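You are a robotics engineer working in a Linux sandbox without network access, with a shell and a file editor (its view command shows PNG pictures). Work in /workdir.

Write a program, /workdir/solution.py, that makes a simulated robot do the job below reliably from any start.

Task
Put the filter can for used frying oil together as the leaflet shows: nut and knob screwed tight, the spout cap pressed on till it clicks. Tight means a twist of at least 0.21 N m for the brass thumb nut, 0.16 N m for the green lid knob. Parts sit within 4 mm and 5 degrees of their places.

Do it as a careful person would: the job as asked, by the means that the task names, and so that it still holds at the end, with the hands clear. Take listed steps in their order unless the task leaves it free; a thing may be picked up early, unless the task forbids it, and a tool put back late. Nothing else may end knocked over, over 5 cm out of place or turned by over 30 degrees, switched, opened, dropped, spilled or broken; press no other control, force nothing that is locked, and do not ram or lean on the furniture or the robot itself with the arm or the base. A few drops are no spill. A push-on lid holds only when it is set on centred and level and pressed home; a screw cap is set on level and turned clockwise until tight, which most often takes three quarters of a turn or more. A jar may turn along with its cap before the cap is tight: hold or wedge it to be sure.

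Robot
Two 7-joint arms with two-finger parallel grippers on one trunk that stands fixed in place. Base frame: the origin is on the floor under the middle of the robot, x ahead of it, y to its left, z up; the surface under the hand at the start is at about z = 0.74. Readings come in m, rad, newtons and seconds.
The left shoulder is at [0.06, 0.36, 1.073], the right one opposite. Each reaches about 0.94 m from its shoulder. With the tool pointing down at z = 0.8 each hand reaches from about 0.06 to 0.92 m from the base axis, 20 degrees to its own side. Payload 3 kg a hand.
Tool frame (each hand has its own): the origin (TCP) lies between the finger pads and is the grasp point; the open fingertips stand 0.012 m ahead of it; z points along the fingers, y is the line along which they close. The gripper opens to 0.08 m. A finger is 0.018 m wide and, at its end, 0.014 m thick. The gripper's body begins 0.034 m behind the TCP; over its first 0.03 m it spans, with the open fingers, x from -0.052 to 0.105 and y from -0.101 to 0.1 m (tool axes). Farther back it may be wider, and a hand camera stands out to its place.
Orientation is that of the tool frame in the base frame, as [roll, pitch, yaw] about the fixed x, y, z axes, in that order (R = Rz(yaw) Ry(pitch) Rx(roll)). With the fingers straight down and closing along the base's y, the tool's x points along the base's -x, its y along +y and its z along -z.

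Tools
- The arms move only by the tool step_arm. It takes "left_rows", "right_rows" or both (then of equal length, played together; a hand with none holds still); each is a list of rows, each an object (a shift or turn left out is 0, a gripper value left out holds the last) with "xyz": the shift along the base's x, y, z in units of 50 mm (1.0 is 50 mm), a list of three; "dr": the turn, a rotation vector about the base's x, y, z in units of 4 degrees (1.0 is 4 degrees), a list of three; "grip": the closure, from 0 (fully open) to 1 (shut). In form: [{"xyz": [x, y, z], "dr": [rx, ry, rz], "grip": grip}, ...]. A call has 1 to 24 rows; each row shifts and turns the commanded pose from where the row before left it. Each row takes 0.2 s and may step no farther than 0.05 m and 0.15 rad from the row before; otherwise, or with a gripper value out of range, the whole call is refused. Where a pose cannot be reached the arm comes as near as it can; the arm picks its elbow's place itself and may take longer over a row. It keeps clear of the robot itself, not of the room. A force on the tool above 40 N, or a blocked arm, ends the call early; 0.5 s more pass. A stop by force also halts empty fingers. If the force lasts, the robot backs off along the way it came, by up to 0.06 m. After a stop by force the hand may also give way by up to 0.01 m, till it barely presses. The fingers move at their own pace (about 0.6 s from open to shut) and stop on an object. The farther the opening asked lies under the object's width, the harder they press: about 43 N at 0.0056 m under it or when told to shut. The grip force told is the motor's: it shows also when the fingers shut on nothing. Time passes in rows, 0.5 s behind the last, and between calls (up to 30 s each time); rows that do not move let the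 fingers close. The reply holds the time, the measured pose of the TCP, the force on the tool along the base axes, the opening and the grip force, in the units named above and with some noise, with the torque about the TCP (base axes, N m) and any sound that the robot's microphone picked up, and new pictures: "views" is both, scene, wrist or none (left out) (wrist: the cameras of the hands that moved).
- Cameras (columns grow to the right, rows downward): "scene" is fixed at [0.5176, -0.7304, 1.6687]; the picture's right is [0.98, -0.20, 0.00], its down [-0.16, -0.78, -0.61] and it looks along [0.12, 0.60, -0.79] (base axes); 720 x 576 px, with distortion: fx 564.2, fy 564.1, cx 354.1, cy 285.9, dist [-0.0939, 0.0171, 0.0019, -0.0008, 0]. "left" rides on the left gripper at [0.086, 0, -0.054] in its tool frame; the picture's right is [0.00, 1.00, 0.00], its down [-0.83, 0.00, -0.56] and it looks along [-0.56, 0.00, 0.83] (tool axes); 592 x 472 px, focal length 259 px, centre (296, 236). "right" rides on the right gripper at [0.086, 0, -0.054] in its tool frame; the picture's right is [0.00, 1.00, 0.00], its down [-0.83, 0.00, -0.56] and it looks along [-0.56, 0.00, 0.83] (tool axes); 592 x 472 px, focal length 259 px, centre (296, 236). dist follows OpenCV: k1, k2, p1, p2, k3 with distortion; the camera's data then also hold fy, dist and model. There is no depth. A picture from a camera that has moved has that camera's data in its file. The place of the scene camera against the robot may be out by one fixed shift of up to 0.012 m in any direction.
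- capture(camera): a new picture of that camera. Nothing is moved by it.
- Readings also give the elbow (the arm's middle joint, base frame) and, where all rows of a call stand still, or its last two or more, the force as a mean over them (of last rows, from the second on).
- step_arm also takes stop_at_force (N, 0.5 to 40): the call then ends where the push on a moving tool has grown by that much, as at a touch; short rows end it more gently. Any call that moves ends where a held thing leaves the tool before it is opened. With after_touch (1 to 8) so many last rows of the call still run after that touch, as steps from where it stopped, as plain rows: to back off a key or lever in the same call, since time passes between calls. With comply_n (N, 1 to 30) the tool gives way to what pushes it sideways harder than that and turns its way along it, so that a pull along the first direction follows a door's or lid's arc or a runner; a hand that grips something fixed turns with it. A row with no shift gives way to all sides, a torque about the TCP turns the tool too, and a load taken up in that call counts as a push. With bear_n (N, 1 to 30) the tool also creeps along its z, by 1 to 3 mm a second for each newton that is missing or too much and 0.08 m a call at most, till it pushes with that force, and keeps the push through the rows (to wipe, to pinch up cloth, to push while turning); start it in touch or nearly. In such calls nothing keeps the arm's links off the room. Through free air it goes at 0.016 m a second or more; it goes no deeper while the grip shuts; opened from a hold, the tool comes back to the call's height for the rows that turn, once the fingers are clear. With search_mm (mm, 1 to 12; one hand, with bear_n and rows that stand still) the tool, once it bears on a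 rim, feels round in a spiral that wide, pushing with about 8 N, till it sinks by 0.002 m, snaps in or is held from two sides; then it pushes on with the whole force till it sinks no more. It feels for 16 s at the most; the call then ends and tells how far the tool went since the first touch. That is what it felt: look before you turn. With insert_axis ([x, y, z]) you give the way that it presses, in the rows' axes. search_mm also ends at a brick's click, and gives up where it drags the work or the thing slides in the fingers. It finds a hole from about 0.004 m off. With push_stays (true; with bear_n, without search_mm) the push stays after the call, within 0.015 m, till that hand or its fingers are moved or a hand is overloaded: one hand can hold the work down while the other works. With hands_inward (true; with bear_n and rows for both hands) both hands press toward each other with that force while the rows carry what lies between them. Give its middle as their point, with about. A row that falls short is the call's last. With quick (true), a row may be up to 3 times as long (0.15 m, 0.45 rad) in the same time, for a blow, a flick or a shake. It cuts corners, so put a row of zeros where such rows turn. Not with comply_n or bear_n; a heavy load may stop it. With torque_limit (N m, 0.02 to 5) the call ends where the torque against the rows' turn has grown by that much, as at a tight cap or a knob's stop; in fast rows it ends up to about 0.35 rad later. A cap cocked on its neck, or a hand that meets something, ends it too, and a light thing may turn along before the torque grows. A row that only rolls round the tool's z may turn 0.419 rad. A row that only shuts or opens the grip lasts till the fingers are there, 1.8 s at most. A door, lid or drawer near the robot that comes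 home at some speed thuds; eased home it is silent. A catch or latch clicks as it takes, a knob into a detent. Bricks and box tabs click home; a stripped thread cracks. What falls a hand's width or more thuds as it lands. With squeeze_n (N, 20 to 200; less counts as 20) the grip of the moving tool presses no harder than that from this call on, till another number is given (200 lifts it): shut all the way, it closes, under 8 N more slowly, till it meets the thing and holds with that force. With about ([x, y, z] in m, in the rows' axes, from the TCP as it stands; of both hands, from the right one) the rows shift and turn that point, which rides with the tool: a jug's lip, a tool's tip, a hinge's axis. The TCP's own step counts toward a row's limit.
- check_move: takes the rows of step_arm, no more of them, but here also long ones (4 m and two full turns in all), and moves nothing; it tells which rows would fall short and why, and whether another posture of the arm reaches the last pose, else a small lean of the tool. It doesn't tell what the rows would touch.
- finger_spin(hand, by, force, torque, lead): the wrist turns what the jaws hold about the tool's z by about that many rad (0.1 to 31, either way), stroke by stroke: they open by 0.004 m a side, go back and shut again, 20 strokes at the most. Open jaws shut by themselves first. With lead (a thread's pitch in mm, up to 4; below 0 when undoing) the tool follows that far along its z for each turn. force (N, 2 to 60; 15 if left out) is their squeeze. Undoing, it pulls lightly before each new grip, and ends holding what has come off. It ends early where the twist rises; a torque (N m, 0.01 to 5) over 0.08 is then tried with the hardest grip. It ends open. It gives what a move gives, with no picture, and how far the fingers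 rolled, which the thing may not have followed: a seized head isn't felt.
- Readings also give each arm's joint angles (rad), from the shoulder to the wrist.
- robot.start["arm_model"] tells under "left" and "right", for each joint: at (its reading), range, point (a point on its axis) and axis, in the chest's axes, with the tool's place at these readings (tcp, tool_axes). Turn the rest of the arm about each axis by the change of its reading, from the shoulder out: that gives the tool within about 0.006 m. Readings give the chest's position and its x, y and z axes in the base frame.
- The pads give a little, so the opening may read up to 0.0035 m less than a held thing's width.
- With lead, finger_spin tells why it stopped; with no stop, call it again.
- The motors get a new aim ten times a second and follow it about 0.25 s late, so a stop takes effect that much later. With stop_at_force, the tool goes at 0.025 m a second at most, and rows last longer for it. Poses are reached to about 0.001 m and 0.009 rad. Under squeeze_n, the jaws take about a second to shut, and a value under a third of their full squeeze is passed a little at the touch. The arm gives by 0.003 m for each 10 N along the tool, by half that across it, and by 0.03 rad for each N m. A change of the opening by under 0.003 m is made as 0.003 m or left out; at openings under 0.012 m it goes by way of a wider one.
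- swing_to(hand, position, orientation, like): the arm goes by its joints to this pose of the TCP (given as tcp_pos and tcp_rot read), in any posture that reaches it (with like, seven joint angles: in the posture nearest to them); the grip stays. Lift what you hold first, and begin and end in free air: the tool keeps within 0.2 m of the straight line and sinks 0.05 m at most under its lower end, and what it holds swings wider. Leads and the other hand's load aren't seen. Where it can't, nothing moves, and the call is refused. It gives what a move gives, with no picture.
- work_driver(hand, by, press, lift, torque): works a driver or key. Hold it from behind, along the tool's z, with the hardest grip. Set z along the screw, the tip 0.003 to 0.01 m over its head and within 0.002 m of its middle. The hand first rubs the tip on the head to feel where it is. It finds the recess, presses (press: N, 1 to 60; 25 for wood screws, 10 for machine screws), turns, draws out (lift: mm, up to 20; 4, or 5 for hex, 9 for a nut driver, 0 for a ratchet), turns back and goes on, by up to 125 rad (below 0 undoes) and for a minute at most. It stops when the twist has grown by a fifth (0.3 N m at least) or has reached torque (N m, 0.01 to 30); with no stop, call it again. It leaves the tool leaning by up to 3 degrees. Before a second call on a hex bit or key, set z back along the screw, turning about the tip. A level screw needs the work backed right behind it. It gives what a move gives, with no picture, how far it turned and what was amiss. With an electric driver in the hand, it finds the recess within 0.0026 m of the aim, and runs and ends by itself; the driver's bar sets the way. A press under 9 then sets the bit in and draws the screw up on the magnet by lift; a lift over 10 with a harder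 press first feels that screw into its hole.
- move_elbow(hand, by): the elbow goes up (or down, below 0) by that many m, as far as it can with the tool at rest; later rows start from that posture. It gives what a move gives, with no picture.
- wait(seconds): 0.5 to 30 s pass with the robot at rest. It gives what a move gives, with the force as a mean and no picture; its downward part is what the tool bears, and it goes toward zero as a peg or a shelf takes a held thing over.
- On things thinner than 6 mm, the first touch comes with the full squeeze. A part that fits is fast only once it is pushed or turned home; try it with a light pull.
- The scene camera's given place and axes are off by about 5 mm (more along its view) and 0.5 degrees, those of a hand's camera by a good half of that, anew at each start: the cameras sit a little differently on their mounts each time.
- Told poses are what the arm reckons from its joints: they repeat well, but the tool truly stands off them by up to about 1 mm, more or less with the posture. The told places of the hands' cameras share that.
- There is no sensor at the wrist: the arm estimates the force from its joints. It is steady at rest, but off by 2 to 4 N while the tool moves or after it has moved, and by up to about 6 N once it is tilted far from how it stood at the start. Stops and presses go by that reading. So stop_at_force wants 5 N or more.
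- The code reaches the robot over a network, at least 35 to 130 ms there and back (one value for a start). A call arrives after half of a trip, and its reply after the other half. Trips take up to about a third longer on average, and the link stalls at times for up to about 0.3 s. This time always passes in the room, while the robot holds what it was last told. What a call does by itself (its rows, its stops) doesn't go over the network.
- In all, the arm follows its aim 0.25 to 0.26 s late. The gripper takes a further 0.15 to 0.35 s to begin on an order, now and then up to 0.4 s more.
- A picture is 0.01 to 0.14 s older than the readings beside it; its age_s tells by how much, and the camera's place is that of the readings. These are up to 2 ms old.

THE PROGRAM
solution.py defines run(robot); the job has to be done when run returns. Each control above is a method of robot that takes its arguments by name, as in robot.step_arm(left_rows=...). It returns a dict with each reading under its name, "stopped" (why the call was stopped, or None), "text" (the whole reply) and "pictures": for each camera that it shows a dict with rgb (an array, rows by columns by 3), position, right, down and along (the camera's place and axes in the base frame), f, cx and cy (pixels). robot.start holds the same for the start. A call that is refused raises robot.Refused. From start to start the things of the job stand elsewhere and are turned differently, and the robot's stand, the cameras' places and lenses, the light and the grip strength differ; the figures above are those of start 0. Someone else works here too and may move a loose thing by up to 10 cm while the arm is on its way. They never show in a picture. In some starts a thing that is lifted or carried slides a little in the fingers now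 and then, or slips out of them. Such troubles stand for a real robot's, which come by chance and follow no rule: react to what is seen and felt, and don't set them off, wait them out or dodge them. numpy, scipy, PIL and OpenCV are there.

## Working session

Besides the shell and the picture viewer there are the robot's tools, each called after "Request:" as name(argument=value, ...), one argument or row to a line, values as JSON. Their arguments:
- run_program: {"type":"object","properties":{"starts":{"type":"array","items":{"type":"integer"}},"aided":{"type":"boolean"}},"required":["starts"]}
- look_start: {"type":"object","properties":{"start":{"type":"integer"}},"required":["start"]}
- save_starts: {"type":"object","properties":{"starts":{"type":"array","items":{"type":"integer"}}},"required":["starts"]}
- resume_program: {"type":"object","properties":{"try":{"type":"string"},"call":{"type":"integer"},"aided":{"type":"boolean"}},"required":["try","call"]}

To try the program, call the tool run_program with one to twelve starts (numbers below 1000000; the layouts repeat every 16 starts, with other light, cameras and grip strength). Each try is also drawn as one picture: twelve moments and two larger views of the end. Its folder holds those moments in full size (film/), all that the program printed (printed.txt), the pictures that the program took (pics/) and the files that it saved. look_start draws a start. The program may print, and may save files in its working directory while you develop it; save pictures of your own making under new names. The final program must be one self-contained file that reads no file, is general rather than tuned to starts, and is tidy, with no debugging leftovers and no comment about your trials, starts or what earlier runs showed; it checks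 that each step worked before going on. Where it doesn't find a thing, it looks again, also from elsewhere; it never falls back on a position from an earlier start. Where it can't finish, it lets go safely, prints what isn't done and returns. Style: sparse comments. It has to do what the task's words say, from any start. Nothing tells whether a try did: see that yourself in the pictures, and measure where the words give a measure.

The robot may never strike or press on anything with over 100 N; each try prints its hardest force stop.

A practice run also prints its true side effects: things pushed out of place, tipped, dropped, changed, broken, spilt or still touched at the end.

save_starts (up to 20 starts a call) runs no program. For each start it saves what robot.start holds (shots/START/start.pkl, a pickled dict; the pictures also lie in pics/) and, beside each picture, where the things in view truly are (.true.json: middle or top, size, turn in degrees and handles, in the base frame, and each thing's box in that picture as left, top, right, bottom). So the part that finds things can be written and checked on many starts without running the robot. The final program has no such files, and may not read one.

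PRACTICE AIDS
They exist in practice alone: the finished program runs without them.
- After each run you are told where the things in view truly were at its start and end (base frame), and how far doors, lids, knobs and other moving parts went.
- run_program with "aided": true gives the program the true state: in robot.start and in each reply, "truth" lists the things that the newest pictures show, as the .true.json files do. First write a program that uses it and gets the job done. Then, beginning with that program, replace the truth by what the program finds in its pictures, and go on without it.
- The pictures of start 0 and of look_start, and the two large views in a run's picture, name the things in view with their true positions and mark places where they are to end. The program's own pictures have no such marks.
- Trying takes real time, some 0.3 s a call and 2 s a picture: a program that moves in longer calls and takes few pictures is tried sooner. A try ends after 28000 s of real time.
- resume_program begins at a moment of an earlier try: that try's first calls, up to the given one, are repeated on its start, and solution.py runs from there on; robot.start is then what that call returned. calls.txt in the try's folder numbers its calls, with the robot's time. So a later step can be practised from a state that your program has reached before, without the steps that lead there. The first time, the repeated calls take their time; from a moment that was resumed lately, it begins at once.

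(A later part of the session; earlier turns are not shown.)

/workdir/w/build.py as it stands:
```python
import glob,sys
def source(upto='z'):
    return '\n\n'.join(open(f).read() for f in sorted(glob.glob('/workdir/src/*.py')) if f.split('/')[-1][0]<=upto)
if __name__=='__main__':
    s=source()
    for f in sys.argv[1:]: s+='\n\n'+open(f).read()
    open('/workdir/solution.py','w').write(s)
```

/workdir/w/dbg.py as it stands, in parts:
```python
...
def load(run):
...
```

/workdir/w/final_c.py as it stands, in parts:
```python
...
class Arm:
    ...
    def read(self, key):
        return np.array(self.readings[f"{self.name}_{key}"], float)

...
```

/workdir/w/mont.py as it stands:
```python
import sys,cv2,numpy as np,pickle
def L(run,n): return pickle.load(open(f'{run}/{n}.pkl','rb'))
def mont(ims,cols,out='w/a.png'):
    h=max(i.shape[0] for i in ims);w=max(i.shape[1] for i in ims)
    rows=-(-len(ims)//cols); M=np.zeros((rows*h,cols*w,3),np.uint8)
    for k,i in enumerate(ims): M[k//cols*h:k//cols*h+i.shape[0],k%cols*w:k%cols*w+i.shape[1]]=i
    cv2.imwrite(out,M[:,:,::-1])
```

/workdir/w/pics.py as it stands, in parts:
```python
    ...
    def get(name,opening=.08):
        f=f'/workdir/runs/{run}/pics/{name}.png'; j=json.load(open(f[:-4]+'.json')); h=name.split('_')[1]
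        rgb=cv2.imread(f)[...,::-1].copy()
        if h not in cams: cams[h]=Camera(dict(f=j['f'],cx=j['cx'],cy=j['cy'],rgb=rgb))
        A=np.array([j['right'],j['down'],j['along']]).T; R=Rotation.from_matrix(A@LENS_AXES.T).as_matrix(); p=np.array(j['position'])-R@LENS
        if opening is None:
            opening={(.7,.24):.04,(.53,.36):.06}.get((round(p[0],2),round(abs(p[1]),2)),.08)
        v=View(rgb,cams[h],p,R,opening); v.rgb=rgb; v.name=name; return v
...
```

Request:
run_program(
  starts=[136,137,138,139,140,141,142,143,144,145,146,147],
)

```text
start 136: the program ran to its end; ended at 1018 s after 524 calls; force stops 0; side effects: none; picture: runs/059_start136/film.png
truly, at the start (base frame, m): cream oil can middle [0.698, 0.017, 0.795], turned -91.0 degrees; filter bowl middle [0.867, 0.077, 0.78], turned -147.0 degrees; filter cartridge middle [0.575, -0.17, 0.762], turned -2.0 degrees; mesh sieve middle [0.742, -0.22, 0.761], turned 79.0 degrees; oil can lid middle [0.712, 0.36, 0.766], turned 83.0 degrees; brass thumb nut middle [0.585, -0.283, 0.757], turned 90.0 degrees; green lid knob middle [0.472, -0.087, 0.755], turned 16.0 degrees; spout cap middle [0.522, -0.318, 0.749], turned -153.0 degrees; purple drying board middle [0.705, -0.228, 0.744], turned -90.0 degrees; green drying board middle [0.714, 0.269, 0.744], turned -90.0 degrees
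truly, at the end (base frame, m): cream oil can middle [0.699, 0.017, 0.795], turned -91.0 degrees; filter bowl middle [0.7, 0.018, 0.86], turned 115.0 degrees; mesh sieve middle [0.701, 0.017, 0.889], turned 55.0 degrees; oil can lid middle [0.7, 0.018, 0.914], turned -42.0 degrees; green lid knob middle [0.7, 0.018, 0.937], turned 39.0 degrees; spout cap middle [0.702, 0.124, 0.845], turned -55.0 degrees; green drying board middle [0.714, 0.269, 0.744], turned -90.0 degrees; purple drying board middle [0.705, -0.228, 0.744], turned -90.0 degrees
The can is put together.

start 137: the program ran to its end; ended at 1820 s after 851 calls; force stops 0; side effects: none; picture: runs/059_start137/film.png
truly, at the start (base frame, m): cream oil can middle [0.65, -0.013, 0.795], turned -87.0 degrees; filter bowl middle [0.683, 0.314, 0.788], turned 26.0 degrees; filter cartridge middle [0.791, -0.014, 0.754], turned 20.0 degrees; mesh sieve middle [0.728, -0.343, 0.761], turned 3.0 degrees; oil can lid middle [0.495, 0.159, 0.763], turned -90.0 degrees; brass thumb nut middle [0.517, -0.341, 0.757], turned 96.0 degrees; green lid knob middle [0.511, -0.286, 0.763], turned -105.0 degrees; spout cap middle [0.761, -0.083, 0.749], turned 163.0 degrees; green drying board middle [0.67, 0.236, 0.744], turned -82.0 degrees; purple drying board middle [0.631, -0.273, 0.744], turned -84.0 degrees
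truly, at the end (base frame, m): cream oil can middle [0.655, -0.012, 0.795], turned -89.0 degrees; filter bowl middle [0.656, -0.011, 0.86], turned -92.0 degrees; mesh sieve middle [0.655, -0.012, 0.889], turned 41.0 degrees; oil can lid middle [0.654, -0.012, 0.914], turned 131.0 degrees; green lid knob middle [0.654, -0.012, 0.937], turned -44.0 degrees; spout cap middle [0.653, 0.094, 0.845], turned -31.0 degrees; purple drying board middle [0.631, -0.273, 0.744], turned -84.0 degrees; green drying board middle [0.67, 0.236, 0.744], turned -82.0 degrees
cartridge: the can had to be moved for the cartridge
sieve: the sieve slipped out of the fingers
knob: the knob is not where it was
cap: the can had to be moved for the cap
The can is put together.

start 138: the program ran to its end; ended at 1128 s after 551 calls; force stops 0; side effects: none; picture: runs/059_start138/film.png
truly, at the start (base frame, m): cream oil can middle [0.652, 0.033, 0.795], turned -91.0 degrees; filter bowl middle [0.821, 0.322, 0.786], turned -131.0 degrees; filter cartridge middle [0.446, -0.145, 0.754], turned 98.0 degrees; mesh sieve middle [0.737, -0.224, 0.761], turned 91.0 degrees; oil can lid middle [0.471, 0.267, 0.764], turned -162.0 degrees; brass thumb nut middle [0.54, -0.283, 0.757], turned 91.0 degrees; green lid knob middle [0.701, -0.342, 0.755], turned -78.0 degrees; spout cap middle [0.527, 0.126, 0.749], turned -173.0 degrees; green drying board middle [0.655, 0.262, 0.744], turned -90.0 degrees; purple drying board middle [0.659, -0.226, 0.744], turned -89.0 degrees
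truly, at the end (base frame, m): cream oil can middle [0.654, 0.034, 0.795], turned -91.0 degrees; filter bowl middle [0.656, 0.036, 0.86], turned 114.0 degrees; mesh sieve middle [0.655, 0.035, 0.889], turned 92.0 degrees; oil can lid middle [0.655, 0.035, 0.914], turned 67.0 degrees; green lid knob middle [0.655, 0.035, 0.937], turned -167.0 degrees; spout cap middle [0.656, 0.14, 0.845], turned -173.0 degrees; green drying board middle [0.655, 0.262, 0.744], turned -90.0 degrees; purple drying board middle [0.659, -0.226, 0.744], turned -89.0 degrees
cartridge: the cartridge is not where it was
The can is put together.

start 139: the program ran to its end; ended at 1187 s after 580 calls; force stops 0; side effects: none; picture: runs/059_start139/film.png
truly, at the start (base frame, m): cream oil can middle [0.648, -0.068, 0.795], turned -89.0 degrees; filter bowl middle [0.752, 0.233, 0.788], turned -30.0 degrees; filter cartridge middle [0.787, -0.022, 0.754], turned -105.0 degrees; mesh sieve middle [0.696, -0.291, 0.761], turned -179.0 degrees; oil can lid middle [0.481, 0.095, 0.763], turned -22.0 degrees; brass thumb nut middle [0.528, -0.386, 0.757], turned 91.0 degrees; green lid knob middle [0.45, -0.194, 0.755], turned 3.0 degrees; spout cap middle [0.529, -0.041, 0.749], turned -5.0 degrees; green drying board middle [0.647, 0.168, 0.744], turned -83.0 degrees; purple drying board middle [0.648, -0.329, 0.744], turned -89.0 degrees
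truly, at the end (base frame, m): cream oil can middle [0.654, -0.07, 0.795], turned -91.0 degrees; filter bowl middle [0.655, -0.069, 0.86], turned 35.0 degrees; mesh sieve middle [0.654, -0.069, 0.889], turned -169.0 degrees; oil can lid middle [0.654, -0.068, 0.914], turned -69.0 degrees; green lid knob middle [0.654, -0.068, 0.937], turned 72.0 degrees; spout cap middle [0.656, 0.037, 0.845], turned -110.0 degrees; purple drying board middle [0.648, -0.329, 0.744], turned -89.0 degrees; filter can leaflet middle [0.93, -0.348, 0.873], turned -90.0 degrees
The can is put together.

start 140: the program ran to its end; ended at 1052 s after 532 calls; force stops 0; side effects: none; picture: runs/059_start140/film.png
truly, at the start (base frame, m): cream oil can middle [0.65, 0.123, 0.795], turned -87.0 degrees; filter bowl middle [0.718, 0.458, 0.786], turned 51.0 degrees; filter cartridge middle [0.778, 0.182, 0.754], turned 81.0 degrees; mesh sieve middle [0.711, -0.18, 0.761], turned -90.0 degrees; oil can lid middle [0.463, 0.317, 0.763], turned 144.0 degrees; brass thumb nut middle [0.535, -0.183, 0.757], turned 90.0 degrees; green lid knob middle [0.598, -0.089, 0.763], turned 133.0 degrees; spout cap middle [0.406, -0.229, 0.749], turned 149.0 degrees; purple drying board middle [0.655, -0.128, 0.744], turned -90.0 degrees; green drying board middle [0.653, 0.366, 0.744], turned -96.0 degrees; filter can leaflet middle [0.934, -0.137, 0.873], turned -90.0 degrees
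truly, at the end (base frame, m): cream oil can middle [0.652, 0.124, 0.795], turned -87.0 degrees; filter bowl middle [0.652, 0.126, 0.86], turned -98.0 degrees; mesh sieve middle [0.652, 0.126, 0.889], turned -82.0 degrees; oil can lid middle [0.652, 0.126, 0.914], turned -16.0 degrees; green lid knob middle [0.652, 0.126, 0.937], turned 165.0 degrees; spout cap middle [0.645, 0.23, 0.845], turned -166.0 degrees; green drying board middle [0.653, 0.366, 0.744], turned -96.0 degrees
The can is put together.

start 141: the program ran to its end; ended at 1500 s after 699 calls; force stops 0; side effects: none; picture: runs/059_start141/film.png
truly, at the start (base frame, m): cream oil can middle [0.703, 0.077, 0.795], turned -90.0 degrees; filter bowl middle [0.914, 0.147, 0.78], turned -60.0 degrees; filter cartridge middle [0.459, -0.109, 0.754], turned 2.0 degrees; mesh sieve middle [0.783, -0.178, 0.761], turned 90.0 degrees; oil can lid middle [0.609, 0.325, 0.766], turned 146.0 degrees; brass thumb nut middle [0.585, -0.233, 0.757], turned 90.0 degrees; green lid knob middle [0.564, -0.299, 0.755], turned -117.0 degrees; spout cap middle [0.699, -0.057, 0.751], turned -177.0 degrees; green drying board middle [0.709, 0.304, 0.744], turned -90.0 degrees; purple drying board middle [0.705, -0.178, 0.744], turned -90.0 degrees; filter can leaflet middle [0.981, -0.185, 0.873], turned -91.0 degrees
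truly, at the end (base frame, m): cream oil can middle [0.706, 0.078, 0.795], turned -88.0 degrees; filter bowl middle [0.707, 0.079, 0.86], turned -92.0 degrees; mesh sieve middle [0.706, 0.079, 0.889], turned 123.0 degrees; oil can lid middle [0.706, 0.079, 0.914], turned -59.0 degrees; green lid knob middle [0.706, 0.079, 0.937], turned -173.0 degrees; spout cap middle [0.702, 0.184, 0.845], turned 106.0 degrees; green drying board middle [0.709, 0.304, 0.744], turned -90.0 degrees
bowl: the bowl is not where it was
bowl: the bowl is not where it was
The can is put together.

start 142: the program ran to its end; ended at 1076 s after 551 calls; force stops 0; side effects: none; picture: runs/059_start142/film.png
truly, at the start (base frame, m): cream oil can middle [0.681, -0.036, 0.795], turned -96.0 degrees; filter bowl middle [0.822, 0.28, 0.788], turned -91.0 degrees; filter cartridge middle [0.464, -0.153, 0.754], turned -4.0 degrees; mesh sieve middle [0.748, -0.262, 0.761], turned -164.0 degrees; oil can lid middle [0.572, 0.196, 0.766], turned -91.0 degrees; brass thumb nut middle [0.585, -0.333, 0.757], turned 90.0 degrees; green lid knob middle [0.633, -0.431, 0.755], turned -94.0 degrees; spout cap middle [0.815, -0.373, 0.757], turned 6.0 degrees; green drying board middle [0.681, 0.214, 0.744], turned -82.0 degrees; purple drying board middle [0.705, -0.278, 0.744], turned -90.0 degrees
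truly, at the end (base frame, m): cream oil can middle [0.683, -0.035, 0.795], turned -95.0 degrees; filter bowl middle [0.684, -0.033, 0.86], turned 136.0 degrees; mesh sieve middle [0.683, -0.034, 0.889], turned 173.0 degrees; oil can lid middle [0.682, -0.034, 0.914], turned 83.0 degrees; green lid knob middle [0.682, -0.034, 0.937], turned -56.0 degrees; spout cap middle [0.692, 0.071, 0.845], turned -159.0 degrees; purple drying board middle [0.705, -0.278, 0.744], turned -90.0 degrees
The can is put together.

start 143: the program ran to its end; ended at 1347 s after 643 calls; force stops 0; side effects: none; picture: runs/059_start143/film.png
truly, at the start (base frame, m): cream oil can middle [0.646, 0.143, 0.795], turned -93.0 degrees; filter bowl middle [0.825, 0.199, 0.78], turned 152.0 degrees; filter cartridge middle [0.418, -0.264, 0.754], turned -162.0 degrees; mesh sieve middle [0.643, -0.095, 0.761], turned 3.0 degrees; oil can lid middle [0.711, 0.441, 0.766], turned -141.0 degrees; brass thumb nut middle [0.535, -0.183, 0.757], turned 90.0 degrees; green lid knob middle [0.742, -0.248, 0.755], turned -147.0 degrees; spout cap middle [0.362, -0.036, 0.749], turned -74.0 degrees; purple drying board middle [0.655, -0.128, 0.744], turned -90.0 degrees; green drying board middle [0.67, 0.39, 0.744], turned -88.0 degrees
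truly, at the end (base frame, m): cream oil can middle [0.647, 0.143, 0.795], turned -94.0 degrees; filter bowl middle [0.647, 0.143, 0.86], turned -47.0 degrees; mesh sieve middle [0.647, 0.144, 0.889], turned -3.0 degrees; oil can lid middle [0.647, 0.143, 0.914], turned 27.0 degrees; green lid knob middle [0.647, 0.143, 0.937], turned -107.0 degrees; spout cap middle [0.655, 0.249, 0.845], turned 18.0 degrees; green drying board middle [0.671, 0.39, 0.744], turned -88.0 degrees
nut: the nut is not where it was
cap: the cap is not where it was
The can is put together.

start 144: the program ran to its end; ended at 2199 s after 992 calls; force stops 0; side effects: none; picture: runs/059_start144/film.png
truly, at the start (base frame, m): cream oil can middle [0.743, -0.071, 0.795], turned -77.0 degrees; filter bowl middle [0.904, 0.17, 0.788], turned -109.0 degrees; filter cartridge middle [0.54, -0.184, 0.754], turned -167.0 degrees; mesh sieve middle [0.819, -0.338, 0.761], turned 89.0 degrees; oil can lid middle [0.594, 0.2, 0.764], turned 18.0 degrees; brass thumb nut middle [0.621, -0.39, 0.757], turned 89.0 degrees; green lid knob middle [0.489, -0.324, 0.755], turned 9.0 degrees; spout cap middle [0.883, -0.121, 0.749], turned 72.0 degrees; green drying board middle [0.76, 0.162, 0.744], turned -90.0 degrees; purple drying board middle [0.741, -0.337, 0.744], turned -91.0 degrees
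truly, at the end (base frame, m): cream oil can middle [0.678, -0.009, 0.795], turned -74.0 degrees; filter bowl middle [0.68, -0.008, 0.86], turned 69.0 degrees; mesh sieve middle [0.681, -0.008, 0.889], turned 60.0 degrees; oil can lid middle [0.681, -0.008, 0.914], turned -59.0 degrees; green lid knob middle [0.681, -0.008, 0.937], turned 55.0 degrees; spout cap middle [0.952, -0.06, 0.749], turned 58.0 degrees; purple drying board middle [0.741, -0.337, 0.744], turned -91.0 degrees
sieve: the sieve does not sit right
cap: the can had to be moved for the cap
cap: the cap is not where it was
cap: neither hand can take the cap
cap: neither hand can take the cap
cap: neither hand can take the cap
cap: neither hand can take the cap
cap: neither hand can take the cap
cap: neither hand can take the cap
cap: neither hand can take the cap
cap: neither hand can take the cap
cap: neither hand can take the cap
cap: neither hand can take the cap
Not done: cap
Not done: sliding the can back to where it stood

start 145: the program ran to its end; ended at 1391 s after 668 calls; force stops 0; side effects: none; picture: runs/059_start145/film.png
truly, at the start (base frame, m): cream oil can middle [0.664, 0.017, 0.795], turned -87.0 degrees; filter bowl middle [0.754, 0.272, 0.788], turned 95.0 degrees; filter cartridge middle [0.486, -0.157, 0.759], turned 34.0 degrees; mesh sieve middle [0.731, -0.246, 0.761], turned 87.0 degrees; oil can lid middle [0.46, 0.267, 0.764], turned -162.0 degrees; brass thumb nut middle [0.531, -0.292, 0.757], turned 87.0 degrees; green lid knob middle [0.622, -0.243, 0.763], turned -51.0 degrees; spout cap middle [0.792, -0.019, 0.749], turned 157.0 degrees; green drying board middle [0.63, 0.268, 0.744], turned -95.0 degrees; purple drying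 board middle [0.653, -0.242, 0.744], turned -93.0 degrees; filter can leaflet middle [0.93, -0.248, 0.873], turned -90.0 degrees
truly, at the end (base frame, m): cream oil can middle [0.67, 0.017, 0.795], turned -87.0 degrees; filter bowl middle [0.671, 0.019, 0.86], turned -62.0 degrees; mesh sieve middle [0.67, 0.018, 0.889], turned 81.0 degrees; oil can lid middle [0.67, 0.018, 0.914], turned 25.0 degrees; green lid knob middle [0.67, 0.018, 0.937], turned -17.0 degrees; spout cap middle [0.664, 0.123, 0.845], turned 13.0 degrees; green drying board middle [0.63, 0.268, 0.744], turned -95.0 degrees; purple drying board middle [0.653, -0.242, 0.744], turned -93.0 degrees
cap: the can had to be moved for the cap
cap: the cap is not where it was
The can is put together.

start 146: the program ran to its end; ended at 1450 s after 732 calls; force stops 0; side effects: none; picture: runs/059_start146/film.png
truly, at the start (base frame, m): cream oil can middle [0.669, -0.076, 0.795], turned -85.0 degrees; filter bowl middle [0.759, 0.202, 0.788], turned -112.0 degrees; filter cartridge middle [0.439, -0.206, 0.754], turned 158.0 degrees; mesh sieve middle [0.716, -0.453, 0.76], turned -121.0 degrees; oil can lid middle [0.531, 0.16, 0.766], turned -167.0 degrees; brass thumb nut middle [0.527, -0.391, 0.757], turned 89.0 degrees; green lid knob middle [0.5, -0.461, 0.755], turned -8.0 degrees; spout cap middle [0.565, -0.226, 0.751], turned -9.0 degrees; green drying board middle [0.674, 0.154, 0.744], turned -89.0 degrees; purple drying board middle [0.649, -0.339, 0.744], turned -91.0 degrees; whiting steak middle [0.892, 0.359, 0.757], turned -84.0 degrees; filter can leaflet middle [0.927, -0.367, 0.873], turned -89.0 degrees
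truly, at the end (base frame, m): cream oil can middle [0.67, -0.076, 0.795], turned -85.0 degrees; filter bowl middle [0.671, -0.074, 0.86], turned -7.0 degrees; mesh sieve middle [0.671, -0.074, 0.889], turned -145.0 degrees; oil can lid middle [0.671, -0.074, 0.914], turned 12.0 degrees; green lid knob middle [0.671, -0.074, 0.937], turned 176.0 degrees; spout cap middle [0.661, 0.03, 0.845], turned -176.0 degrees; purple drying board middle [0.649, -0.339, 0.744], turned -91.0 degrees; filter can leaflet middle [0.927, -0.367, 0.873], turned -89.0 degrees
cartridge: the cartridge slipped out of the fingers
sieve: the sieve slipped out of the fingers
lid: the lid slipped out of the fingers
The can is put together.

start 147: the program ran to its end; ended at 1050 s after 528 calls; force stops 0; side effects: none; picture: runs/059_start147/film.png
truly, at the start (base frame, m): cream oil can middle [0.7, -0.028, 0.795], turned -90.0 degrees; filter bowl middle [0.843, 0.248, 0.788], turned -105.0 degrees; filter cartridge middle [0.536, -0.258, 0.759], turned 85.0 degrees; mesh sieve middle [0.782, -0.267, 0.761], turned 94.0 degrees; oil can lid middle [0.653, 0.257, 0.766], turned 33.0 degrees; brass thumb nut middle [0.588, -0.335, 0.757], turned 94.0 degrees; green lid knob middle [0.644, -0.199, 0.763], turned -156.0 degrees; spout cap middle [0.507, -0.143, 0.749], turned -165.0 degrees; green drying board middle [0.71, 0.199, 0.744], turned -91.0 degrees; purple drying board middle [0.704, -0.272, 0.744], turned -86.0 degrees; filter can leaflet middle [0.98, -0.298, 0.873], turned -90.0 degrees
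truly, at the end (base frame, m): cream oil can middle [0.702, -0.028, 0.795], turned -89.0 degrees; filter bowl middle [0.704, -0.026, 0.86], turned 126.0 degrees; mesh sieve middle [0.702, -0.027, 0.889], turned 90.0 degrees; oil can lid middle [0.702, -0.027, 0.914], turned -53.0 degrees; green lid knob middle [0.702, -0.027, 0.937], turned 179.0 degrees; spout cap middle [0.7, 0.078, 0.845], turned -135.0 degrees; purple drying board middle [0.704, -0.272, 0.744], turned -86.0 degrees
The can is put together.
```

View /workdir/runs/059_start144/film.png

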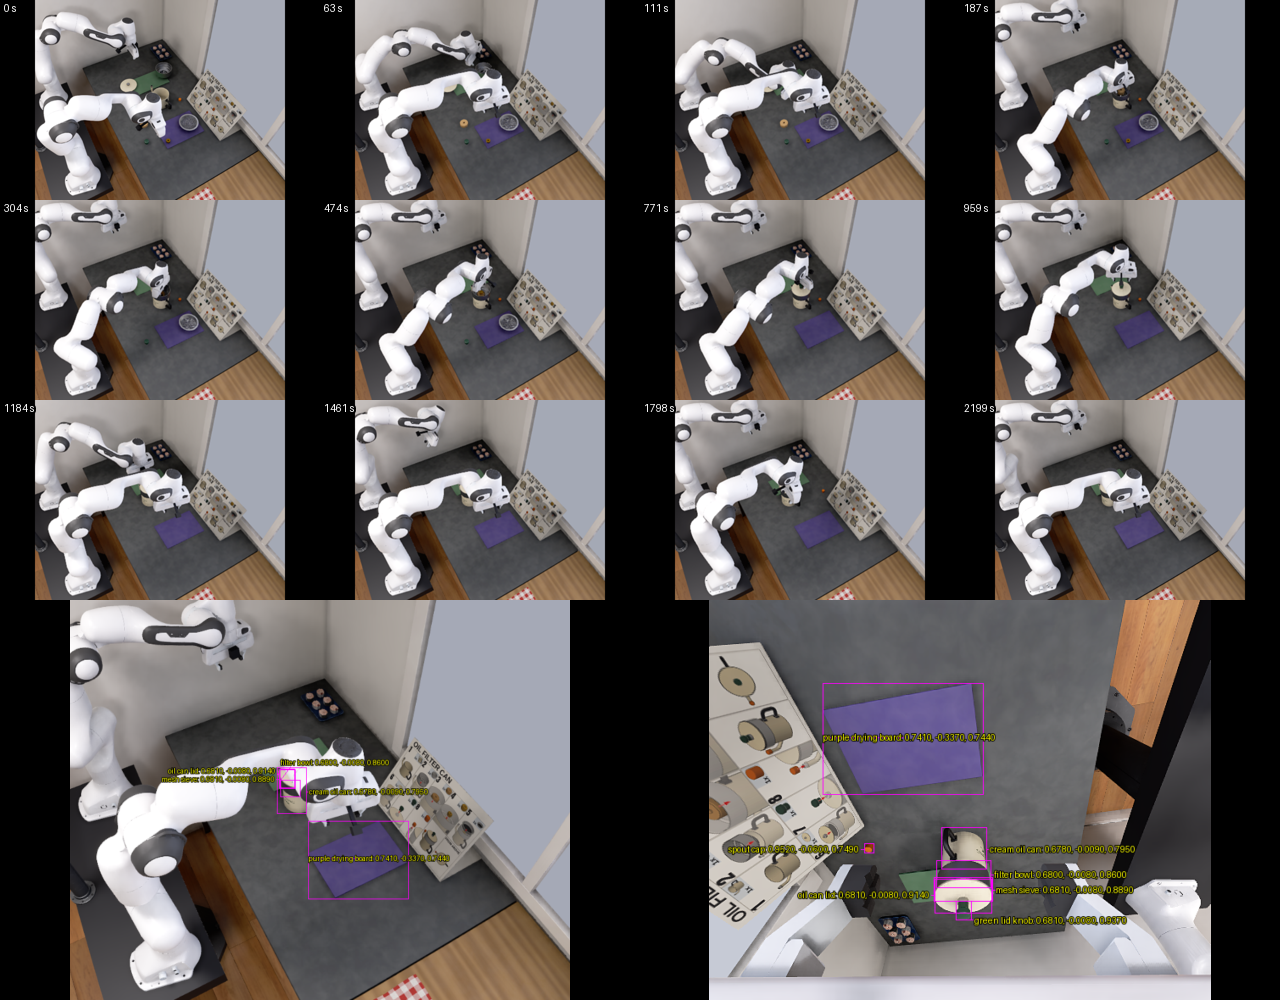

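```bash
cd /workdir && cat w/pics.py && python - <<'EOF'
import glob,os,json
L=[l.split() for l in open('runs/059_start144/calls.txt')]
T={int(l[0]):float(l[1]) for l in L}
fs=sorted(glob.glob('runs/059_start144/pics/*.json'),key=lambda f:int(os.path.basename(f).split('_')[0]))
print(open(fs[-1]).read()[:600])
for f in fs:
    n=int(os.path.basename(f).split('_')[0])
    if T.get(n,0)>900 and T.get(n,0)<1500:
        d=json.load(open(f)); print(os.path.basename(f),T.get(n),[round(x,3) for x in d['position']])
EOF
```

```text
from off import *
import json,os
def picviews(run,openings=None):
    fs=[f for f in sorted(glob.glob(f'/workdir/runs/{run}/pics/*.png'),key=lambda f:int(os.path.basename(f).split('_')[0])) if not os.path.basename(f).startswith('000')]
    cams={}
    def get(name,opening=.08):
        f=f'/workdir/runs/{run}/pics/{name}.png'; j=json.load(open(f[:-4]+'.json')); h=name.split('_')[1]
        rgb=cv2.imread(f)[...,::-1].copy()
        if h not in cams: cams[h]=Camera(dict(f=j['f'],cx=j['cx'],cy=j['cy'],rgb=rgb))
        A=np.array([j['right'],j['down'],j['along']]).T; R=Rotation.from_matrix(A@LENS_AXES.T).as_matrix(); p=np.array(j['position'])-R@LENS
        if opening is None:
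            opening={(.7,.24):.04,(.53,.36):.06}.get((round(p[0],2),round(abs(p[1]),2)),.08)
        v=View(rgb,cams[h],p,R,opening); v.rgb=rgb; v.name=name; return v
    return [os.path.basename(f)[:-4] for f in fs],get,cams
{"position": [0.8184, -0.0299, 0.9232], "right": [0.7432, 0.455, 0.4905], "down": [0.1211, -0.8125, 0.5701], "along": [0.6581, -0.3643, -0.659], "f": 258.7, "cx": 296.0, "cy": 236.0, "age_s": 0.044}
517_right.json 1015.0 [0.792, -0.097, 1.096]
519_right.json 1018.5 [0.65, -0.07, 1.075]
523_left.json 1026.3 [0.725, 0.168, 1.039]
525_left.json 1029.3 [0.591, 0.034, 1.04]
533_right.json 1054.0 [0.893, -0.173, 0.965]
536_right.json 1060.0 [0.899, -0.243, 0.934]
540_right.json 1072.5 [0.682, -0.177, 1.101]
542_right.json 1077.7 [0.637, -0.005, 1.101]
563_left.json 1138.3 [0.489, 0.22, 1.174]
566_left.json 1142.8 [0.63, 0.24, 1.175]
571_left.json 1151.6 [0.482, 0.359, 1.19]
578_right.json 1178.6 [0.489, -0.219, 1.173]
581_right.json 1184.8 [0.63, -0.24, 1.173]
584_right.json 1196.8 [0.482, -0.359, 1.19]
588_left.json 1203.2 [0.657, 0.163, 1.039]
590_left.json 1212.8 [0.541, 0.027, 1.039]
599_right.json 1240.8 [0.778, -0.242, 0.903]
602_right.json 1244.9 [0.89, -0.16, 0.906]
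607_right.json 1250.8 [0.863, -0.142, 0.891]
613_left.json 1261.8 [0.489, 0.22, 1.174]
616_left.json 1265.9 [0.629, 0.239, 1.174]
620_left.json 1271.1 [0.482, 0.36, 1.191]
627_right.json 1301.0 [0.49, -0.219, 1.173]
630_right.json 1305.9 [0.629, -0.239, 1.173]
633_right.json 1316.5 [0.483, -0.359, 1.189]
638_left.json 1326.1 [0.657, 0.162, 1.039]
640_left.json 1338.0 [0.541, 0.026, 1.038]
648_right.json 1351.9 [0.885, -0.161, 0.945]
652_right.json 1356.7 [0.818, -0.031, 0.923]
657_left.json 1365.7 [0.489, 0.22, 1.174]
660_left.json 1369.9 [0.629, 0.24, 1.174]
665_left.json 1388.1 [0.482, 0.36, 1.191]
672_right.json 1408.4 [0.49, -0.219, 1.173]
675_right.json 1412.7 [0.63, -0.239, 1.173]
678_right.json 1422.8 [0.483, -0.36, 1.19]
682_left.json 1431.7 [0.656, 0.162, 1.039]
684_left.json 1446.9 [0.541, 0.027, 1.038]
693_right.json 1462.3 [0.885, -0.161, 0.946]
698_right.json 1469.2 [0.818, -0.03, 0.924]
703_left.json 1478.0 [0.489, 0.22, 1.175]
706_left.json 1482.5 [0.629, 0.241, 1.174]
```

```bash
cd /workdir && python - <<'EOF'
import cv2,numpy as np
ims=[]
for n in ['599_right','602_right','607_right','648_right']:
    im=cv2.imread(f'runs/059_start144/pics/{n}.png'); cv2.putText(im,n,(5,25),0,.8,(0,255,255),2); ims.append(im)
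cv2.imwrite('w/a.png',np.vstack([np.hstack(ims[:2]),np.hstack(ims[2:])]))
EOF
grep -h MOVED runs/*/dbg.txt | grep -v "tilt [1-9][0-9]" | cut -c1-200 | tail -60
```

```text
[978 c531 v72 r829]   MOVED can [0.743, -0.071, 0.795] -> [0.714, -0.041, 0.795] tilt 0 yaw -79.0 -81.0
[1068 c574 v80 r898]   MOVED can [0.714, -0.041, 0.795] -> [0.717, -0.011, 0.795] tilt 0 yaw -81.0 -84.0
[1170 c621 v91 r976]   MOVED can [0.717, -0.011, 0.795] -> [0.725, -0.002, 0.795] tilt 0 yaw -84.0 -80.0
[124 c69 v16 r105]   MOVED cartridge [0.486, -0.157, 0.759] -> [0.446, -0.109, 0.754] tilt 0 yaw 34.0 43.0
[161 c83 v16 r130]   MOVED can [0.648, -0.068, 0.795] -> [0.615, -0.099, 0.795] tilt 0 yaw -89.0 -89.0
[1014 c537 v66 r892]   MOVED can [0.67, -0.075, 0.795] -> [0.705, -0.047, 0.795] tilt 0 yaw -88.0 -87.0
[595 c341 v48 r501]   MOVED knob [0.577, -0.451, 0.755] -> [0.51, -0.444, 0.755] tilt 0 yaw 129.0 130.0
[128 c74 v16 r102]   MOVED cartridge [0.415, -0.203, 0.754] -> [0.46, -0.142, 0.754] tilt 0 yaw -138.0 -132.0
[220 c116 v22 r187]   MOVED can [0.65, -0.013, 0.795] -> [0.617, -0.073, 0.795] tilt 0 yaw -87.0 -85.0
[1184 c611 v83 r1187]   MOVED can [0.745, -0.07, 0.795] -> [0.644, -0.011, 0.795] tilt 0 yaw -82.0 -79.0
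[986 c499 v66 r1060]   MOVED can [0.667, 0.02, 0.795] -> [0.532, 0.019, 0.795] tilt 0 yaw -92.0 -93.0
[1086 c548 v72 r1213]   MOVED can [0.67, -0.075, 0.795] -> [0.671, -0.017, 0.795] tilt 0 yaw -87.0 -88.0
[1814 c868 v140 r1842]   MOVED can [0.649, -0.03, 0.795] -> [0.651, -0.001, 0.795] tilt 0 yaw -89.0 -90.0
[1921 c909 v148 r1938]   MOVED can [0.651, -0.001, 0.795] -> [0.653, 0.028, 0.795] tilt 0 yaw -90.0 -94.0
[65 c24 v6 r120]   MOVED bowl [0.867, 0.077, 0.78] -> [0.943, 0.091, 0.78] tilt 0 yaw -147.0 -147.0
[188 c82 v16 r281]   MOVED can [0.65, -0.013, 0.795] -> [0.619, -0.042, 0.795] tilt 0 yaw -87.0 -85.0
[532 c226 v48 r653]   MOVED can [0.619, -0.042, 0.795] -> [0.62, 0.048, 0.795] tilt 0 yaw -85.0 -86.0
[363 c150 v36 r709]   MOVED nut [0.54, -0.283, 0.757] -> [0.606, -0.278, 0.757] tilt 0 yaw 91.0 90.0
[453 c169 v39 r571]   MOVED can [0.647, -0.012, 0.795] -> [0.615, -0.042, 0.795] tilt 0 yaw -83.0 -83.0
[692 c269 v60 r743]   MOVED nut [0.517, -0.341, 0.757] -> [0.592, -0.34, 0.757] tilt 0 yaw 96.0 103.0
[1552 c706 v106 r1510]   MOVED can [0.616, -0.041, 0.795] -> [0.618, 0.017, 0.795] tilt 0 yaw -87.0 -88.0
[1010 c527 v61 r1022]   MOVED can [0.745, -0.07, 0.795] -> [0.643, -0.01, 0.795] tilt 0 yaw -80.0 -82.0
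[801 c396 v56 r1070]   MOVED can [0.665, 0.018, 0.795] -> [0.601, -0.042, 0.795] tilt 0 yaw -88.0 -91.0
[1272 c546 v87 r1457]   MOVED can [0.669, -0.076, 0.795] -> [0.739, -0.076, 0.795] tilt 0 yaw -86.0 -83.0
[1506 c627 v105 r1770]   MOVED can [0.739, -0.076, 0.795] -> [0.738, -0.017, 0.795] tilt 0 yaw -83.0 -81.0
[818 c390 v63 r846]   MOVED lid [0.48, 0.095, 0.763] -> [0.521, -0.419, 1.122] tilt 5 yaw -22.0 1.0
[838 c400 v66 r863]   MOVED lid [0.521, -0.419, 1.122] -> [0.554, -0.24, 0.766] tilt 0 yaw 1.0 -79.0
[1058 c486 v76 r1088]   MOVED cap [0.362, -0.036, 0.749] -> [0.271, -0.029, 0.749] tilt 0 yaw -74.0 -80.0
[1099 c500 v70 r1522]   MOVED can [0.669, -0.076, 0.795] -> [0.671, -0.016, 0.795] tilt 0 yaw -86.0 -79.0
[177 c82 v16 r397]   MOVED cartridge [0.54, -0.184, 0.754] -> [0.601, -0.155, 0.754] tilt 0 yaw -167.0 -163.0
[484 c229 v32 r694]   MOVED sieve [0.731, -0.245, 0.761] -> [0.725, -0.216, 0.761] tilt 0 yaw 87.0 88.0
[937 c438 v65 r1499]   MOVED can [0.665, 0.018, 0.795] -> [0.601, -0.042, 0.795] tilt 0 yaw -88.0 -89.0
[1369 c614 v97 r1965]   MOVED can [0.672, -0.077, 0.795] -> [0.741, -0.077, 0.795] tilt 0 yaw -89.0 -86.0
[572 c263 v32 r792]   MOVED sieve [0.733, -0.278, 0.761] -> [0.674, -0.288, 0.761] tilt 0 yaw 90.0 90.0
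[259 c122 v24 r477]   MOVED nut [0.585, -0.283, 0.757] -> [0.599, -0.216, 0.757] tilt 0 yaw 90.0 92.0
[794 c48 v9 r172]   MOVED cartridge [0.726, -0.063, 0.884] -> [0.756, -0.069, 0.895] tilt 0 yaw -156.0 167.0
[794 c48 v9 r172]   MOVED nut [0.733, -0.067, 0.906] -> [0.755, -0.07, 0.918] tilt 0 yaw 161.0 125.0
[816 c64 v10 r201]   MOVED cartridge [0.756, -0.069, 0.895] -> [0.745, -0.07, 0.838] tilt 0 yaw 167.0 167.0
[816 c64 v10 r201]   MOVED nut [0.755, -0.07, 0.918] -> [0.744, -0.07, 0.861] tilt 0 yaw 125.0 125.0
[1472 c354 v59 r1131]   MOVED can [0.745, -0.071, 0.795] -> [0.645, -0.009, 0.795] tilt 0 yaw -76.0 -72.0
[601 c282 v40 r723]   MOVED lid [0.554, 0.215, 0.763] -> [0.48, 0.178, 0.758] tilt 0 yaw -88.0 -93.0
[232 c106 v18 r374]   MOVED can [0.65, -0.013, 0.795] -> [0.617, -0.042, 0.795] tilt 0 yaw -87.0 -88.0
[1003 c474 v68 r1180]   MOVED knob [0.511, -0.286, 0.763] -> [0.606, -0.315, 0.763] tilt 0 yaw -105.0 -95.0
[1370 c632 v89 r1699]   MOVED can [0.618, -0.039, 0.795] -> [0.597, -0.043, 0.795] tilt 0 yaw -103.0 -111.0
[497 c228 v28 r657]   MOVED can [0.681, -0.036, 0.795] -> [0.7, -0.028, 0.795] tilt 0 yaw -96.0 -54.0
[1331 c616 v96 r1711]   MOVED can [0.743, -0.071, 0.795] -> [0.642, -0.01, 0.795] tilt 0 yaw -78.0 -75.0
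[911 c429 v60 r1384]   MOVED can [0.664, 0.018, 0.795] -> [0.599, -0.042, 0.795] tilt 0 yaw -88.0 -92.0
[1462 c669 v106 r1783]   MOVED can [0.67, -0.076, 0.795] -> [0.741, -0.045, 0.795] tilt 0 yaw -87.0 -81.0
[205 c90 v17 r303]   MOVED cartridge [0.503, 0.05, 0.754] -> [0.44, 0.055, 0.754] tilt 0 yaw -134.0 -137.0
[242 c106 v21 r382]   MOVED cartridge [0.459, -0.109, 0.754] -> [0.401, -0.141, 0.754] tilt 0 yaw 2.0 0.0
[106 c43 v11 r265]   MOVED can [0.707, 0.076, 0.795] -> [0.622, 0.028, 0.795] tilt 0 yaw -90.0 -88.0
[1291 c559 v94 r2416]   MOVED can [0.621, 0.027, 0.795] -> [0.655, 0.056, 0.795] tilt 0 yaw -88.0 -90.0
[249 c101 v18 r544]   MOVED can [0.65, -0.013, 0.795] -> [0.617, -0.072, 0.795] tilt 0 yaw -87.0 -88.0
[1369 c603 v85 r2005]   MOVED can [0.62, -0.07, 0.795] -> [0.555, -0.071, 0.795] tilt 0 yaw -93.0 -95.0
[1038 c483 v65 r1590]   MOVED can [0.745, -0.071, 0.795] -> [0.679, -0.009, 0.795] tilt 0 yaw -80.0 -76.0
```

View /workdir/w/a.png

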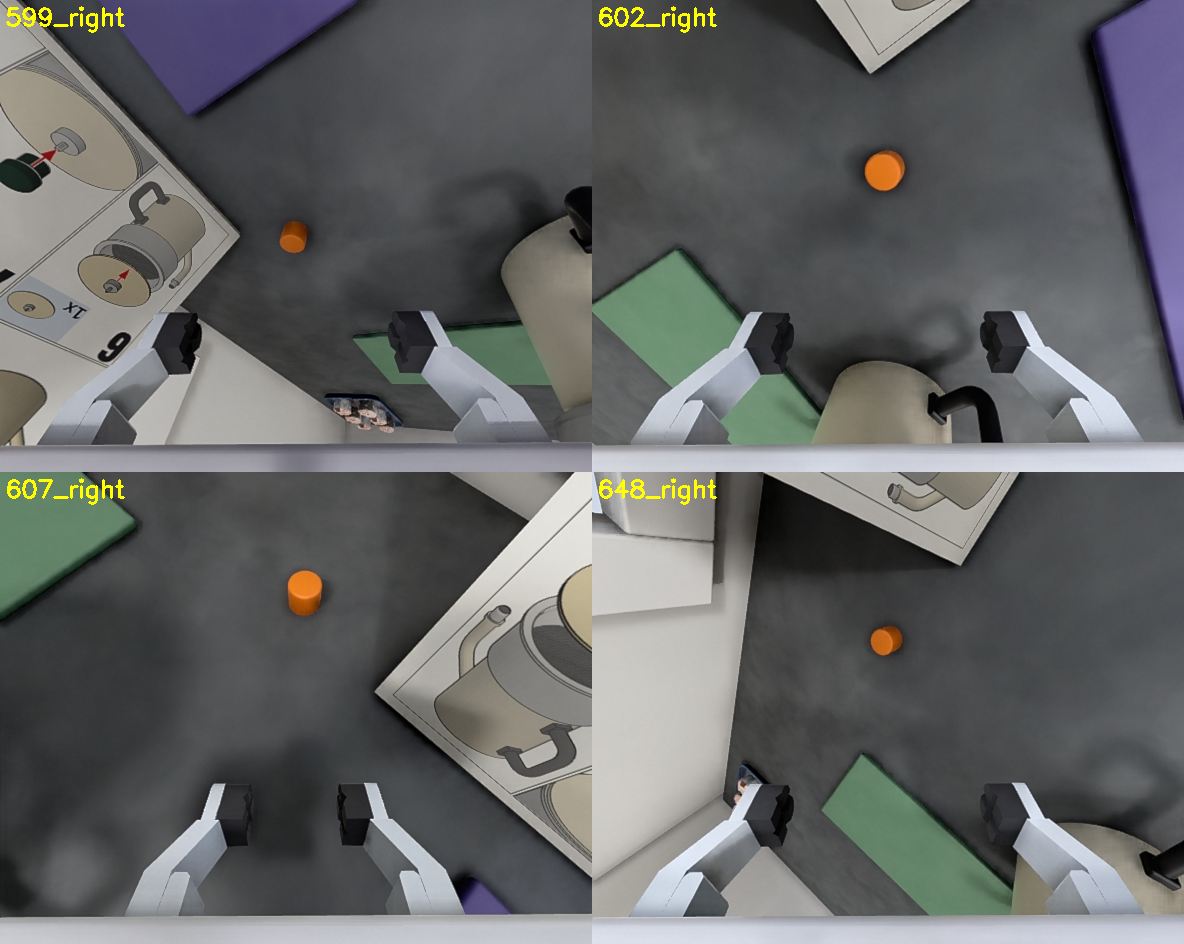

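```bash
cd /workdir/w && cat mc3.py; echo ------; cat scenes.py; echo ------; cat off.py; nproc
```

```text
from mc import *
def selfmoved(k,part,seed):
    rng=np.random.default_rng(seed)
    for _ in range(200):
        sc=scene(k,part); d=heading(rng.uniform(0,2*np.pi))*rng.uniform(.06,.1); turn=rot(rng.uniform(-.2,.2)*UP)
        sc.leaflet=(sc.leaflet[0]+vec(0,.01,0),sc.leaflet[1])
        ps=sc.poses[part]; m=part.middle(ps)+d; axis=turn@ps.axis if ps.tilt()>.5 else UP
        g=sc.ground(m+part.radius*circle(16))
        if np.ptp(g) and part.small: continue
        ps=Pose(m-axis*part.height/2,axis); ps=Pose(ps.foot+(g.max()-part.lowest(ps))*UP,axis); sc.poses[part]=ps
        c=sc.cloud(part); c=c[(c[:,2]>TABLE+.0065)&(c[:,2]<.86)]
        if norm(flat(c-m),axis=1).min()<part.radius+.004 or m[0]<sc.front+part.radius or sc.beyond_leaflet(m)>-part.radius-.005 and abs(m[1]-sc.leaflet[0][1])<.22+part.radius: continue
        if sc.beyond_leaflet(m)>.19-part.radius or m[1]>sc.wall-part.radius: continue
        if any(norm(flat(o.foot-m))<q.radius for q,o in sc.others(part)): continue
        return sc
if __name__=='__main__':
    for seed in range(int(sys.argv[1]),int(sys.argv[2]),2):
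        k,part=seed//2%16,STEPS[seed%7]
        sc=selfmoved(k,part,seed)
        if sc is None: continue
        m=part.middle(sc.poses[part])
        far=m[0]>.74 or abs(m[1])>.4 or m[0]<.36
        print(seed,'L',k,part.name,m[:2],int(sc.poses[part].tilt()/DEG),'|',solve(sc,part) if far else 'near',flush=True)
------
from off import *
import os
def build():
    out={}
    for f in RUNS:
        V,T,cams,q=loadrun(f)
        sc=Scene(); views=V['survey']+V['park']
        sc.boards=[find_board(views,c) for c in ("purple board","green board")]; sc.leaflet=find_leaflet(views)
        for part,t in T.items():
            sc.poses[part]=settle(part,np.array(t['centre']),V.get(part,views),sc.ground)[1]
        sc.spout=find_spout(flat(sc.poses[CAN].foot)+TABLE*UP,views,sc.others(None))
        out[int(f.split('/')[-2][9:])]=dict(boards=sc.boards,leaflet=sc.leaflet,spout=sc.spout,poses={k.name:tuple(v) for k,v in sc.poses.items()})
    pickle.dump(out,open('/workdir/w/scenes.pkl','wb'))
if not os.path.exists('/workdir/w/scenes.pkl'): build()
PARTS={p.name:p for p in STEPS+[CAN,SPOUT]}
SC=pickle.load(open('/workdir/w/scenes.pkl','rb'))
def scene(k,upto=None):
    d=SC[k]; sc=Scene(); sc.boards,sc.leaflet,sc.spout=d['boards'],d['leaflet'],d['spout']
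    sc.poses={PARTS[n]:Pose(*p) for n,p in d['poses'].items()}; sc.front,sc.right,sc.wall=d['table']
    for part in STEPS[:STEPS.index(upto)] if upto else []:
        sc.fitted.append(part); sc.put_can(sc.poses[CAN].foot)
    return sc
------
import sys,glob,pickle,time
sys.path.insert(0,'/workdir/w')
from build import source
from mont import mont
exec(compile(source(),'sol','exec'))
np.set_printoptions(precision=2,suppress=True,linewidth=220)
NAMES={'cream oil can':CAN,'filter bowl':BOWL,'filter cartridge':CARTRIDGE,'mesh sieve':SIEVE,'oil can lid':LID,'brass thumb nut':NUT,'green lid knob':KNOB,'spout cap':CAP}
def mkview(r,h,cam):
    v=View(r['pictures'][h]['rgb'],cam,np.array(r[h+'_tcp_pos']),Rotation.from_euler('xyz',r[h+'_tcp_rot']).as_matrix(),r[h+'_opening'] or -.00205); v.rgb=r['pictures'][h]['rgb']; return v
def loadrun(f):
    log=pickle.load(open(f,'rb')); cams={h:Camera(log[0][1]['pictures'][h]) for h in SIDE}; V={}; T={}
    for tag,r in log:
        for h in r['pictures']: V.setdefault(tag,[]).append(mkview(r,h,cams[h]))
        for t in r['truth']:
            if t['name'] in NAMES and (tag==t['name'] or t['name'] not in V): T[NAMES[t['name']]]=t
    q={h:cams[h].calibrate([v for v in V['survey']+V['park'] if v.camera is cams[h]]) for h in SIDE}
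    for vs in V.values():
        for v in vs: v.mount(v.camera.shift)
    return {NAMES.get(k,k):v for k,v in V.items()},T,cams,q
def draw(part,pose,v,size=300,others=(),half=None,extra=()):
    c=v.pixel(part.middle(pose)); half=half or 1.35*max(part.radius,part.height*.7)*v.f/norm(part.middle(pose)-v.eye)+4; z=size/2/half
    M=np.array([[z,0,-(c[0]-half)*z],[0,z,-(c[1]-half)*z]])
    im=cv2.warpAffine(v.rgb,M,(size,size),flags=cv2.INTER_CUBIC)
    for pt,ps in ((part,pose),)+tuple(extra):
        for q in v.pixel(seen_contour(pt,ps,v,others)[0])@M[:,:2].T+M[:,2]:
            cv2.circle(im,(int(q[0]*8),int(q[1]*8)),9,(255,0,0),-1,cv2.LINE_AA,3)
    return np.ascontiguousarray(im[::-1,::-1])
RUNS=sorted(glob.glob('/workdir/runs/01[78]_*/log.pkl'))
2
```

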